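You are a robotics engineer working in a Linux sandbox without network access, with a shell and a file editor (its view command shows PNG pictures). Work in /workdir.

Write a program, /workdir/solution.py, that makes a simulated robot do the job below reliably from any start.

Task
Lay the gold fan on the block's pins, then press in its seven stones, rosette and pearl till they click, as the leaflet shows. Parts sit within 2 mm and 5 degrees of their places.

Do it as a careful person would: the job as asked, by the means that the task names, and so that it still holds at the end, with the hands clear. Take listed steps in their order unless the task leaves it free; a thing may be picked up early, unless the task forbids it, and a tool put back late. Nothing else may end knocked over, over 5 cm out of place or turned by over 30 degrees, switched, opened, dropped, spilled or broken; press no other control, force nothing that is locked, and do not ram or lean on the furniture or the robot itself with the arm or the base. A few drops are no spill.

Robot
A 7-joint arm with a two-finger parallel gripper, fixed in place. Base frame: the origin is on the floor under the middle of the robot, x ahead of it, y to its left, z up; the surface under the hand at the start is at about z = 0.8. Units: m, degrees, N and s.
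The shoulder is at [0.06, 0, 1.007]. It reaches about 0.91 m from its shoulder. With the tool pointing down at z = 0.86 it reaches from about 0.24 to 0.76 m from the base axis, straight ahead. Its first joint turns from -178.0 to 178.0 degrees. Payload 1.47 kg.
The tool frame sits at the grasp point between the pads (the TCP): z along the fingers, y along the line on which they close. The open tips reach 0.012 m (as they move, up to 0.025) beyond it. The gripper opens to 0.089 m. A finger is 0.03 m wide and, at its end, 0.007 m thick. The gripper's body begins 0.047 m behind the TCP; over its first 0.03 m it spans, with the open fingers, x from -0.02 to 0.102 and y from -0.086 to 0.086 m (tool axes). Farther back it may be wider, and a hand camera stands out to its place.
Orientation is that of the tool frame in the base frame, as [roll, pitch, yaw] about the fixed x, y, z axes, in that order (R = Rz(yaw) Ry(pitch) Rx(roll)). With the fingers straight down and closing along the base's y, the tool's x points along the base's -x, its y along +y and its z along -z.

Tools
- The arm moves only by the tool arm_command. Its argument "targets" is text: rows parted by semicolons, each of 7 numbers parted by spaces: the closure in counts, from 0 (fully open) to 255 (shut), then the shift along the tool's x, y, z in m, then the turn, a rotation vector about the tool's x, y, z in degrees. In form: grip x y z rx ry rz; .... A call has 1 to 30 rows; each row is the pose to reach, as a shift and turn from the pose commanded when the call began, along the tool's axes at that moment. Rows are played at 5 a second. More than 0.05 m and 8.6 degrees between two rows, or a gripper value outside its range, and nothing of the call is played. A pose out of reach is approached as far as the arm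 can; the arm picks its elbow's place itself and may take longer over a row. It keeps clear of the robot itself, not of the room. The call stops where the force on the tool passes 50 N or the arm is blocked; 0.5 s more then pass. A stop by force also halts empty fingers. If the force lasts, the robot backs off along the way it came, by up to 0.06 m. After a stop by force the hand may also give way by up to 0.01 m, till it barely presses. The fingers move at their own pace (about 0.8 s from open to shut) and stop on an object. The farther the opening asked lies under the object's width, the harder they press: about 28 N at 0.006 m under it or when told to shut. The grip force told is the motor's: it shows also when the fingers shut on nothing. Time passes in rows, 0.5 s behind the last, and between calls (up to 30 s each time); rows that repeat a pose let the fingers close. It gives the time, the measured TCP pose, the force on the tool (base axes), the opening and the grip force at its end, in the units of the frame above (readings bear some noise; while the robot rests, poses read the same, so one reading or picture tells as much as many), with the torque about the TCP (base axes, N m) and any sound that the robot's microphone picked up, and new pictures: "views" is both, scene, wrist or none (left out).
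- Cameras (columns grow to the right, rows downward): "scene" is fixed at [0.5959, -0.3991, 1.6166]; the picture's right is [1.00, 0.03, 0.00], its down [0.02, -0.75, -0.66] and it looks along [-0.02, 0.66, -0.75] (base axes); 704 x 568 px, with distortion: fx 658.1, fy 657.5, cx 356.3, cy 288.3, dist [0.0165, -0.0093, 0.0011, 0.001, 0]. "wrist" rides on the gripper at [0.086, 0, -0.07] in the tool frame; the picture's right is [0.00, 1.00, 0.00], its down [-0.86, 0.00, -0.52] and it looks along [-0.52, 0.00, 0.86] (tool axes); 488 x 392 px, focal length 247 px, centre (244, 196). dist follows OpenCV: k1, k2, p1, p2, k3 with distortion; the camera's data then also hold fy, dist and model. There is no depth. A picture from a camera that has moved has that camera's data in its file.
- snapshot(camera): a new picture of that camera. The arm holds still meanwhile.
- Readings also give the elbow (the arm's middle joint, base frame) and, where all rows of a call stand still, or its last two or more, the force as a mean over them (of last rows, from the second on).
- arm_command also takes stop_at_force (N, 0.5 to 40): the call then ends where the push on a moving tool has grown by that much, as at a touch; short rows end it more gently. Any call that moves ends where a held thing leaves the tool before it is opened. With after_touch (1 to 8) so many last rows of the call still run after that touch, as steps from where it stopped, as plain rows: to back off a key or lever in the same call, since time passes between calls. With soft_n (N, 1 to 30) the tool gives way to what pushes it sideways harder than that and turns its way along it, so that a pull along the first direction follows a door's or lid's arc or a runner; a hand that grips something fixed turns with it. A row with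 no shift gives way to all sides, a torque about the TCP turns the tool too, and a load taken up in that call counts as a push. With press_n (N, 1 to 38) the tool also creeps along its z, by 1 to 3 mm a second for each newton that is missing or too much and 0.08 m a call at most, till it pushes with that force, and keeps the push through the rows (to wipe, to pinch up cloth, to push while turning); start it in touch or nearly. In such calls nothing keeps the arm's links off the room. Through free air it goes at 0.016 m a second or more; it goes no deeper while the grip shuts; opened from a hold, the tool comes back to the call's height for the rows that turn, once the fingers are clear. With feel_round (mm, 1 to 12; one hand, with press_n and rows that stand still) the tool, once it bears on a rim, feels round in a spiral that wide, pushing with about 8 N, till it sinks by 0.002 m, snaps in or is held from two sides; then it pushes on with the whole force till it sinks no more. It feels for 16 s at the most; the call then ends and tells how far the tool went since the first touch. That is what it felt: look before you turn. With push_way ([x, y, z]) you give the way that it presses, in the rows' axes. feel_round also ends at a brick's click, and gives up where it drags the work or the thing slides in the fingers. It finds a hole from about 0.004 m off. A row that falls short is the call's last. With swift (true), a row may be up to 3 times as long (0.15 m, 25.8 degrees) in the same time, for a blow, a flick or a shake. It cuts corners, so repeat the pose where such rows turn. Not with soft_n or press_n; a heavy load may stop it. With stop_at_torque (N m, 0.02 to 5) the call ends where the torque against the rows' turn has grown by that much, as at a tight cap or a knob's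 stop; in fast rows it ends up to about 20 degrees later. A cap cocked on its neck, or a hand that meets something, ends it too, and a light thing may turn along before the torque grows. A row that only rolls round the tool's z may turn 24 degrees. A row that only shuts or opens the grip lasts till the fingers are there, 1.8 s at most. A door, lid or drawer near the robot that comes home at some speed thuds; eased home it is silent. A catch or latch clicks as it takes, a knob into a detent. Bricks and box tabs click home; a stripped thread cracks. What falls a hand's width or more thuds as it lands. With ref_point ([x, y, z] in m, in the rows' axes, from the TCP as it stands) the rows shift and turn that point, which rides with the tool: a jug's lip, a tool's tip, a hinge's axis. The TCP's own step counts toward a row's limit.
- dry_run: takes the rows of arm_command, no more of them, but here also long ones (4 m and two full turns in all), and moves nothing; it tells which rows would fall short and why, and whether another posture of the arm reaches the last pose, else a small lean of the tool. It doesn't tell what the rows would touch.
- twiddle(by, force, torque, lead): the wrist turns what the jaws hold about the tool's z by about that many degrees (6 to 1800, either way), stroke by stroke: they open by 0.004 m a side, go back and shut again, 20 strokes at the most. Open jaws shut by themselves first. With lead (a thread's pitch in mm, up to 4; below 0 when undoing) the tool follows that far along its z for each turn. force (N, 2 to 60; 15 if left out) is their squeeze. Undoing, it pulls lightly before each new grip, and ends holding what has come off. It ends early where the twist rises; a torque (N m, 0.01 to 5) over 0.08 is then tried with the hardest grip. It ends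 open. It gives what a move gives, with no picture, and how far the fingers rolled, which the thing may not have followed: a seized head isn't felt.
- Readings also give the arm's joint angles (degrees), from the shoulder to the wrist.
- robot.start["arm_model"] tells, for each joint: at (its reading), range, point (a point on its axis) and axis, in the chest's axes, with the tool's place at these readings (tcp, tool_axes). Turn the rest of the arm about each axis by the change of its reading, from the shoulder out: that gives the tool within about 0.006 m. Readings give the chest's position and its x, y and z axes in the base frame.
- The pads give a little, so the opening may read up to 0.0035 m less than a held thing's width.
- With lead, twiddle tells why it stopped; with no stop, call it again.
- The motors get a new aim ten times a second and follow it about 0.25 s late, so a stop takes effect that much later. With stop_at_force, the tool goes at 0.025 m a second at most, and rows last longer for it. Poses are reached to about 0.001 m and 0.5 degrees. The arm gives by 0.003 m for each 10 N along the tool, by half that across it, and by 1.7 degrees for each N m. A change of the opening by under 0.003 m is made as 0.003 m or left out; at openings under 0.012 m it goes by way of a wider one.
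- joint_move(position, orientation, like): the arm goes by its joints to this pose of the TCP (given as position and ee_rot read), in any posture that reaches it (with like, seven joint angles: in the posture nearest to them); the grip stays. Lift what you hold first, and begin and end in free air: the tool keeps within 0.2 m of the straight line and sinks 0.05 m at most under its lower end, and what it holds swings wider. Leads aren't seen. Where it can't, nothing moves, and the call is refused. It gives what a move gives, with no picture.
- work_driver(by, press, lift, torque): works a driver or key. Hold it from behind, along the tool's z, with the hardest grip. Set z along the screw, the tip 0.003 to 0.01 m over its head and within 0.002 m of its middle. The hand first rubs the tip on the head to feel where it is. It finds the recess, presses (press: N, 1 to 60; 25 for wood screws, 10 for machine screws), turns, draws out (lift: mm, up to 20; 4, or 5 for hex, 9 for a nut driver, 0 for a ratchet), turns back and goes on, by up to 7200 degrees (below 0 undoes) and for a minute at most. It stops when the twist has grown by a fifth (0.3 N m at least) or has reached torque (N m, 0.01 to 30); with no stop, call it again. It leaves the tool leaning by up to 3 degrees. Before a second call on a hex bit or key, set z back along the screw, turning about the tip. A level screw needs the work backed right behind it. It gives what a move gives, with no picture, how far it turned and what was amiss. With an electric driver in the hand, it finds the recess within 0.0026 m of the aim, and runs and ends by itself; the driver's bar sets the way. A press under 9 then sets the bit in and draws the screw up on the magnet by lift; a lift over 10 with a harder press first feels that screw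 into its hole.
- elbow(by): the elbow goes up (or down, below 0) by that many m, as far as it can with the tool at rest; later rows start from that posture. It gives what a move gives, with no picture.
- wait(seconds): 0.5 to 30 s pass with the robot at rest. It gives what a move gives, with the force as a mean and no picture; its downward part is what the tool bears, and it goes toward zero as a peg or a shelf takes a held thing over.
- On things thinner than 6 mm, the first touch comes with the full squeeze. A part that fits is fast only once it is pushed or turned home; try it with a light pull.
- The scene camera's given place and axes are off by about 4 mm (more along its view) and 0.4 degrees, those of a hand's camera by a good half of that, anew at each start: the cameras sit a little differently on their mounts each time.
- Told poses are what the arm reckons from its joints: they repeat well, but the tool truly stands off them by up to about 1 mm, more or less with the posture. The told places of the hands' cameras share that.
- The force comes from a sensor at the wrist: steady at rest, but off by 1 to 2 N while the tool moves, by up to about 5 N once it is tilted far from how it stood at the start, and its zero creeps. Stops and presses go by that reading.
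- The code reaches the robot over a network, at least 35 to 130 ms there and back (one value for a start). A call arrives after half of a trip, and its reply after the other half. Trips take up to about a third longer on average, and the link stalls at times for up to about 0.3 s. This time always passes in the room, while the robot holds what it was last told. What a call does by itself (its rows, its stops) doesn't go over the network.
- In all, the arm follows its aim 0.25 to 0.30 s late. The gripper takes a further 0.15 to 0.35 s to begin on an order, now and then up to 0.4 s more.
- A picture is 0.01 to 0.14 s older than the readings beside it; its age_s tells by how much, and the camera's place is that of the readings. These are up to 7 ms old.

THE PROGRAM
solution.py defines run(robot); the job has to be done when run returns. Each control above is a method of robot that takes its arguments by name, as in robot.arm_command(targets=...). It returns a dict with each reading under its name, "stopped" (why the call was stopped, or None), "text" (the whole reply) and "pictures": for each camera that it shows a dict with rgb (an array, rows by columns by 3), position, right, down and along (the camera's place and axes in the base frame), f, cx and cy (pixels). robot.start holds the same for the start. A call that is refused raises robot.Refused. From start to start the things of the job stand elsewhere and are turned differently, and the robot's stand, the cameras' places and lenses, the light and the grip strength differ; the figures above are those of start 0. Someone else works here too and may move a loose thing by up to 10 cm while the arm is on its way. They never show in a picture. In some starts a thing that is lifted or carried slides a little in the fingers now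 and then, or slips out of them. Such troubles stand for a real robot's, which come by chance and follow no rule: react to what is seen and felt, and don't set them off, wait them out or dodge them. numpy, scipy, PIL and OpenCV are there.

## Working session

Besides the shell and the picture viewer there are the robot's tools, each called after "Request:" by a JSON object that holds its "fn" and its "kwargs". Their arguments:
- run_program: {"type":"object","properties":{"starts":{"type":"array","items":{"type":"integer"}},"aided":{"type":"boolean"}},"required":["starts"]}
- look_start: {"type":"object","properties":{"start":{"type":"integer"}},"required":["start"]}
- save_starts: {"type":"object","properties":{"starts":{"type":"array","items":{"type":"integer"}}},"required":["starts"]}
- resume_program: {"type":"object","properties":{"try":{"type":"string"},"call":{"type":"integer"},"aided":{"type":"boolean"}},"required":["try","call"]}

Start 0 reads:
time: 0.0
position: [0.403, 0.2765, 1.085]
ee_rot: [180.0, -0.1, 180.0]
wrist_force: [0.0, 0.0, 0.0]
ft_torque: [0.0, 0.0, 0.0]
grip_width: 0.089
gripper_force: 0.0
joint angles: [39.2, -7.3, -0.3, 105.5, 0.0, 81.8, -141.1]
elbow: [0.072, 0.009, 1.3038]
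chest position: [-0.0002, 0.0001, 1.007]
chest axes: [[1.0, -0.0002, 0.0], [0.0002, 1.0, 0.0], [0.0, 0.0, 1.0]]
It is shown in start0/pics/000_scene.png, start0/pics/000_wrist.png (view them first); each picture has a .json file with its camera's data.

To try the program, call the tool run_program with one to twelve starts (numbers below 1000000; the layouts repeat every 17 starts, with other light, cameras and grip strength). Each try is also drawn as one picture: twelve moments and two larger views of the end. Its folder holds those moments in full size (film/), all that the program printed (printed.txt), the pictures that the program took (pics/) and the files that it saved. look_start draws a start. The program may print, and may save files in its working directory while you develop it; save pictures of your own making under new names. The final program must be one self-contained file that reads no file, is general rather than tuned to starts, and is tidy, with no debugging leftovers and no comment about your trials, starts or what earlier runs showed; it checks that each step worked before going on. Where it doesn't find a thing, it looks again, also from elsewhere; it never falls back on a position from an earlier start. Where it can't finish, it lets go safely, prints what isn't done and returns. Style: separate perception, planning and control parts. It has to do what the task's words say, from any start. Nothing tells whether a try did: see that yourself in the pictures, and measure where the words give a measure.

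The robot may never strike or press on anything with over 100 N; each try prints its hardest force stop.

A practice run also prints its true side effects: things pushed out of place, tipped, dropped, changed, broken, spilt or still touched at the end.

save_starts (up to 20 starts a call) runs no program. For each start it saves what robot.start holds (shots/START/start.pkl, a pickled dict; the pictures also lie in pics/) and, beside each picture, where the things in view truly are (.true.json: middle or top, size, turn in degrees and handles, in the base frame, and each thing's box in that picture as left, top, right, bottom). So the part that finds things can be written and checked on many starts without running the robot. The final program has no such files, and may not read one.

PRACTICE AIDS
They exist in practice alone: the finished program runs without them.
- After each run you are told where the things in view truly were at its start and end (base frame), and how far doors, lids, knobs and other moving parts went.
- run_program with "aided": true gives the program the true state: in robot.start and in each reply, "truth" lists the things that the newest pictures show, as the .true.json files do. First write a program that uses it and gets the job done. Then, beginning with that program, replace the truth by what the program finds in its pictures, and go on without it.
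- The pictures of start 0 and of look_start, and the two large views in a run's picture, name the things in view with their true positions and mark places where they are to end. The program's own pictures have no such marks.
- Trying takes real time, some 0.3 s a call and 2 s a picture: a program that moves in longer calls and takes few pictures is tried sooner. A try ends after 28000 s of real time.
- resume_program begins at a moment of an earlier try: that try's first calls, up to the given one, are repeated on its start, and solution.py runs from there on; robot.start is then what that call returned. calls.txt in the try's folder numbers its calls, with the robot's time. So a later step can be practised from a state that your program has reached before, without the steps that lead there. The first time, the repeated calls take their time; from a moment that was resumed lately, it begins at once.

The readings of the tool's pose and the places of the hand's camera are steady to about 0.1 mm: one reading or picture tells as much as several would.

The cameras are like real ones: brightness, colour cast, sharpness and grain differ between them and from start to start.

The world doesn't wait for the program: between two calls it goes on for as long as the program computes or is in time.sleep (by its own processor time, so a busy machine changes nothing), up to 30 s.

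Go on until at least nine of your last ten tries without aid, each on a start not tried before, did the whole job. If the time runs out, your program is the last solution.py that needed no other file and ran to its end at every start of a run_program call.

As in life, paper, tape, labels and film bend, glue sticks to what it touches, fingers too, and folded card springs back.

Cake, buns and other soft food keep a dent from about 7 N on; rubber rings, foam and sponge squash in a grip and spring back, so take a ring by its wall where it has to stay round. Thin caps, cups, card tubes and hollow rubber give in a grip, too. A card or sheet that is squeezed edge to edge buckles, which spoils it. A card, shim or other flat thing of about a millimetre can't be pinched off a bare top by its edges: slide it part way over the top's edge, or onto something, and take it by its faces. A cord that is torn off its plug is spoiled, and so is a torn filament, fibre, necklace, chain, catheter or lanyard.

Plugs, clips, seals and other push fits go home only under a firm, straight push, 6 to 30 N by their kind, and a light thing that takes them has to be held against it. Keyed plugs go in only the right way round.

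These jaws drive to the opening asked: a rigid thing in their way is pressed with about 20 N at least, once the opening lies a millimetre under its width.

```bash
cd /workdir; ls -laR . | head -50; cat start0/pics/*.json
```

```text
.:
total 16
drwxr-xr-x  4 agent agent 4096 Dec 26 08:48 .
drwxr-xr-x 22 root  root  4096 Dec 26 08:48 ..
drwxr-xr-x  2 agent agent 4096 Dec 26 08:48 pics
drwxr-xr-x  3 agent agent 4096 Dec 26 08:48 start0

./pics:
total 8
drwxr-xr-x 2 agent agent 4096 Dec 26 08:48 .
drwxr-xr-x 4 agent agent 4096 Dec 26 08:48 ..

./start0:
total 12
drwxr-xr-x 3 agent agent 4096 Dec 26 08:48 .
drwxr-xr-x 4 agent agent 4096 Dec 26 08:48 ..
drwxr-xr-x 2 agent agent 4096 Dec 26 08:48 pics

./start0/pics:
total 796
drwxr-xr-x 2 agent agent   4096 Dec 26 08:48 .
drwxr-xr-x 3 agent agent   4096 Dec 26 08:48 ..
-rw-r--r-- 1 agent agent    274 Jan  1  1970 000_scene.json
-rw-r--r-- 1 agent agent 523243 Jan  1  1970 000_scene.png
-rw-r--r-- 1 agent agent    197 Jan  1  1970 000_wrist.json
-rw-r--r-- 1 agent agent 271824 Jan  1  1970 000_wrist.png
{"position": [0.5959, -0.3991, 1.6166], "right": [0.9996, 0.0286, 0.0], "down": [0.0214, -0.7479, -0.6634], "along": [-0.019, 0.6631, -0.7482], "f": 658.1, "cx": 356.3, "cy": 288.3, "fy": 657.5, "dist": [0.0165, -0.0093, 0.0011, 0.001, 0], "model": "radial", "age_s": 0.082}{"position": [0.3178, 0.2762, 1.1563], "right": [-0.0001, 1.0, -0.0004], "down": [0.8559, 0.0003, 0.5173], "along": [0.5173, -0.0003, -0.8558], "f": 247.3, "cx": 244.0, "cy": 196.0, "age_s": 0.019}
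```

View /workdir/start0/pics/000_scene.png

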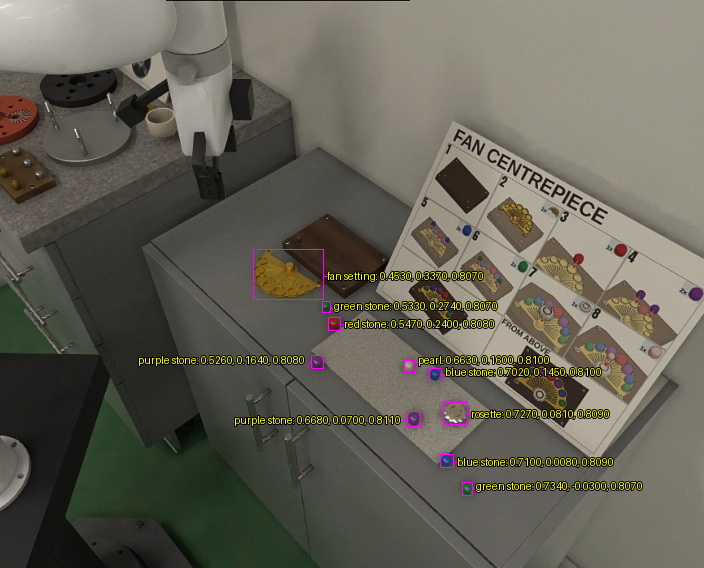

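View /workdir/start0/pics/000_wrist.png

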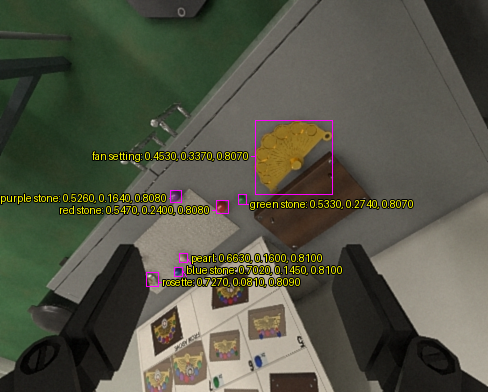

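Request:
{"fn": "save_starts", "kwargs": {"starts": [0,1,2,3,4,5,6,7,8,9,10,11,12,13,14,15,16]}}

```text
shots/0: start.pkl, pics/000_scene.true.json, pics/000_wrist.true.json
shots/1: start.pkl, pics/000_scene.true.json, pics/000_wrist.true.json
shots/2: start.pkl, pics/000_scene.true.json, pics/000_wrist.true.json
shots/3: start.pkl, pics/000_scene.true.json, pics/000_wrist.true.json
shots/4: start.pkl, pics/000_scene.true.json, pics/000_wrist.true.json
shots/5: start.pkl, pics/000_scene.true.json, pics/000_wrist.true.json
shots/6: start.pkl, pics/000_scene.true.json, pics/000_wrist.true.json
shots/7: start.pkl, pics/000_scene.true.json, pics/000_wrist.true.json
shots/8: start.pkl, pics/000_scene.true.json, pics/000_wrist.true.json
shots/9: start.pkl, pics/000_scene.true.json, pics/000_wrist.true.json
shots/10: start.pkl, pics/000_scene.true.json, pics/000_wrist.true.json
shots/11: start.pkl, pics/000_scene.true.json, pics/000_wrist.true.json
shots/12: start.pkl, pics/000_scene.true.json, pics/000_wrist.true.json
shots/13: start.pkl, pics/000_scene.true.json, pics/000_wrist.true.json
shots/14: start.pkl, pics/000_scene.true.json, pics/000_wrist.true.json
shots/15: start.pkl, pics/000_scene.true.json, pics/000_wrist.true.json
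shots/16: start.pkl, pics/000_scene.true.json, pics/000_wrist.true.json
```

```bash
cd /workdir; ls -R shots | head -40; nproc; free -g; python3 -V; python3 -c "import cv2, scipy, numpy; print(cv2.__version__, scipy.__version__, numpy.__version__)"; pip list 2>/dev/null
```

```text
shots:
0
1
10
11
12
13
14
15
16
2
3
4
5
6
7
8
9

shots/0:
pics
start.pkl

shots/0/pics:
000_scene.json
000_scene.png
000_scene.true.json
000_wrist.json
000_wrist.png
000_wrist.true.json

shots/1:
pics
start.pkl

shots/1/pics:
000_scene.json
000_scene.png
000_scene.true.json
000_wrist.json
2
               total        used        free      shared  buff/cache   available
Mem:               3           0           3           0           0           3
Swap:              0           0           0
Python 3.13.15
4.12.0 1.16.1 2.3.5
```

```bash
cd /workdir; cat shots/0/pics/000_scene.true.json; echo; cat shots/0/pics/000_wrist.true.json; echo; python3 -c "
import pickle
d=pickle.load(open('shots/0/start.pkl','rb'))
for k,v in d.items():
    if k=='pictures':
        for c,p in v.items(): print(c,{a:(b if a!='rgb' else b.shape) for a,b in p.items()})
    else: print(k,v)
"
python3 -c "
import cv2,numpy as np
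for g in range(3):
    ims=[cv2.imread(f'shots/{i}/pics/000_scene.png') for i in range(g*6,min(17,g*6+6))]
    print([i.shape for i in ims])
    ims=[cv2.resize(i,(704,568)) for i in ims]
    while len(ims)<6: ims.append(ims[0]*0)
    cv2.imwrite(f'm{g}.png',np.vstack([np.hstack(ims[:3]),np.hstack(ims[3:])]))
"
```

```text
{"time_s": 0.0, "things": [{"name": "fan setting", "centre": [0.453, 0.337, 0.807], "size": [0.13, 0.078, 0.014], "yaw": 142.0, "tilt": 0, "foot_top_z": [0.8, 0.814], "box": [253, 249, 323, 299]}, {"name": "green stone", "centre": [0.533, 0.274, 0.807], "size": [0.013, 0.013, 0.014], "yaw": 145.0, "tilt": 0, "foot_top_z": [0.8, 0.814], "box": [322, 301, 330, 312]}, {"name": "blue stone", "centre": [0.71, 0.008, 0.809], "size": [0.015, 0.015, 0.015], "yaw": 30.0, "tilt": 16, "foot_top_z": [0.799, 0.819], "box": [440, 454, 453, 467]}, {"name": "purple stone", "centre": [0.526, 0.164, 0.808], "size": [0.017, 0.017, 0.015], "yaw": 24.0, "tilt": 0, "foot_top_z": [0.8, 0.815], "box": [311, 355, 323, 368]}, {"name": "red stone", "centre": [0.547, 0.24, 0.808], "size": [0.019, 0.019, 0.016], "yaw": 131.0, "tilt": 0, "foot_top_z": [0.8, 0.816], "box": [328, 317, 340, 330]}, {"name": "purple stone", "centre": [0.668, 0.07, 0.811], "size": [0.017, 0.017, 0.015], "yaw": 106.0, "tilt": 0, "foot_top_z": [0.803, 0.818], "box": [407, 411, 420, 426]}, {"name": "blue stone", "centre": [0.702, 0.145, 0.81], "size": [0.015, 0.015, 0.015], "yaw": 46.0, "tilt": 0, "foot_top_z": [0.803, 0.818], "box": [429, 368, 441, 381]}, {"name": "green stone", "centre": [0.734, -0.03, 0.807], "size": [0.013, 0.013, 0.014], "yaw": -108.0, "tilt": 0, "foot_top_z": [0.8, 0.814], "box": [462, 482, 472, 495]}, {"name": "rosette", "centre": [0.727, 0.081, 0.809], "size": [0.032, 0.032, 0.012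], "yaw": 105.0, "tilt": 0, "foot_top_z": [0.803, 0.815], "box": [443, 402, 467, 424]}, {"name": "pearl", "centre": [0.663, 0.16, 0.81], "size": [0.014, 0.014, 0.013], "yaw": -28.0, "tilt": 0, "foot_top_z": [0.803, 0.816], "box": [404, 360, 414, 372]}]}
{"time_s": 0.0, "things": [{"name": "fan setting", "centre": [0.453, 0.337, 0.807], "size": [0.13, 0.078, 0.014], "yaw": 142.0, "tilt": 0, "foot_top_z": [0.8, 0.814], "box": [255, 120, 332, 194]}, {"name": "green stone", "centre": [0.533, 0.274, 0.807], "size": [0.013, 0.013, 0.014], "yaw": 145.0, "tilt": 0, "foot_top_z": [0.8, 0.814], "box": [238, 194, 246, 204]}, {"name": "blue stone", "centre": [0.71, 0.008, 0.809], "size": [0.015, 0.015, 0.015], "yaw": 30.0, "tilt": 16, "foot_top_z": [0.799, 0.819]}, {"name": "purple stone", "centre": [0.526, 0.164, 0.808], "size": [0.017, 0.017, 0.015], "yaw": 24.0, "tilt": 0, "foot_top_z": [0.8, 0.815], "box": [170, 190, 181, 202]}, {"name": "red stone", "centre": [0.547, 0.24, 0.808], "size": [0.019, 0.019, 0.016], "yaw": 131.0, "tilt": 0, "foot_top_z": [0.8, 0.816], "box": [216, 200, 228, 213]}, {"name": "purple stone", "centre": [0.668, 0.07, 0.811], "size": [0.017, 0.017, 0.015], "yaw": 106.0, "tilt": 0, "foot_top_z": [0.803, 0.818]}, {"name": "blue stone", "centre": [0.702, 0.145, 0.81], "size": [0.015, 0.015, 0.015], "yaw": 46.0, "tilt": 0, "foot_top_z": [0.803, 0.818], "box": [174, 267, 182, 276]}, {"name": "green stone", "centre": [0.734, -0.03, 0.807], "size": [0.013, 0.013, 0.014], "yaw": -108.0, "tilt": 0, "foot_top_z": [0.8, 0.814]}, {"name": "rosette", "centre": [0.727, 0.081, 0.809], "size": [0.032, 0.032, 0.012], "yaw": 105.0, "tilt": 0, "foot_top_z": [0.803, 0.815], "box": [146, 272, 158, 286]}, {"name": "pearl", "centre": [0.663, 0.16, 0.81], "size": [0.014, 0.014,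 0.013], "yaw": -28.0, "tilt": 0, "foot_top_z": [0.803, 0.816], "box": [179, 253, 187, 262]}]}
stopped None
text time: 0.0
position: [0.403, 0.2765, 1.085]
ee_rot: [180.0, -0.1, 180.0]
wrist_force: [0.0, 0.0, 0.0]
ft_torque: [0.0, 0.0, 0.0]
grip_width: 0.089
gripper_force: 0.0
joint angles: [39.2, -7.3, -0.3, 105.5, 0.0, 81.8, -141.1]
elbow: [0.072, 0.009, 1.3038]
chest position: [-0.0002, 0.0001, 1.007]
chest axes: [[1.0, -0.0002, 0.0], [0.0002, 1.0, 0.0], [0.0, 0.0, 1.0]]
time 0.0
position [0.403, 0.2765, 1.085]
ee_rot [180.0, -0.1, 180.0]
wrist_force [0.0, 0.0, 0.0]
ft_torque [0.0, 0.0, 0.0]
grip_width 0.089
gripper_force 0.0
joint angles [39.2, -7.3, -0.3, 105.5, 0.0, 81.8, -141.1]
elbow [0.072, 0.009, 1.3038]
chest position [-0.0002, 0.0001, 1.007]
chest axes [[1.0, -0.0002, 0.0], [0.0002, 1.0, 0.0], [0.0, 0.0, 1.0]]
scene {'position': array([ 0.5959, -0.3991,  1.6166]), 'right': array([0.9996, 0.0286, 0.    ]), 'down': array([ 0.0214, -0.7479, -0.6634]), 'along': array([-0.019 ,  0.6631, -0.7482]), 'f': 658.1, 'cx': 356.3, 'cy': 288.3, 'fy': 657.5, 'dist': array([ 0.0165, -0.0093,  0.0011,  0.001 ,  0.    ]), 'model': 'radial', 'age_s': 0.082, 'rgb': (568, 704, 3)}
wrist {'position': array([0.3178, 0.2762, 1.1563]), 'right': array([-1.e-04,  1.e+00, -4.e-04]), 'down': array([8.559e-01, 3.000e-04, 5.173e-01]), 'along': array([ 5.173e-01, -3.000e-04, -8.558e-01]), 'f': 247.3, 'cx': 244.0, 'cy': 196.0, 'age_s': 0.019, 'rgb': (392, 488, 3)}
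arm_model {'at': [39.21, -7.29, -0.32, 105.54, 0.0, 81.83, -141.07], 'range': [[-175.0, 175.0], [-116.0, 118.0], [-175.0, 175.0], [-3.0, 181.0], [-175.0, 175.0], [-95.0, 178.0], [-175.0, 175.0]], 'point': [[0.06, 0.0, 0.0], [0.06, 0.0, 0.0], [0.0312, -0.0235, 0.2906], [0.0717, 0.0092, 0.2973], [0.3442, 0.229, 0.3248], [0.3442, 0.229, 0.3248], [0.4032, 0.2767, 0.2277]], 'axis': [[0.0, 0.0, 1.0], [-0.6321, 0.7749, 0.0], [-0.0983, -0.0802, 0.9919], [-0.6279, 0.7783, 0.0007], [0.7702, 0.6215, -0.1436], [-0.6279, 0.7783, 0.0007], [-0.0016, -0.0004, -1.0]], 'slides': [False, False, False, False, False, False, False], 'tcp': [0.403, 0.2766, 0.0779], 'tool_axes': [[-1.0, 0.0006, 0.0016], [0.0006, 1.0, -0.0004], [-0.0016, -0.0004, -1.0]]}
[(568, 704, 3), (568, 704, 3), (568, 704, 3), (568, 704, 3), (568, 704, 3), (568, 704, 3)]
[(568, 704, 3), (568, 704, 3), (568, 704, 3), (568, 704, 3), (568, 704, 3), (568, 704, 3)]
[(568, 704, 3), (568, 704, 3), (568, 704, 3), (568, 704, 3), (568, 704, 3)]
```

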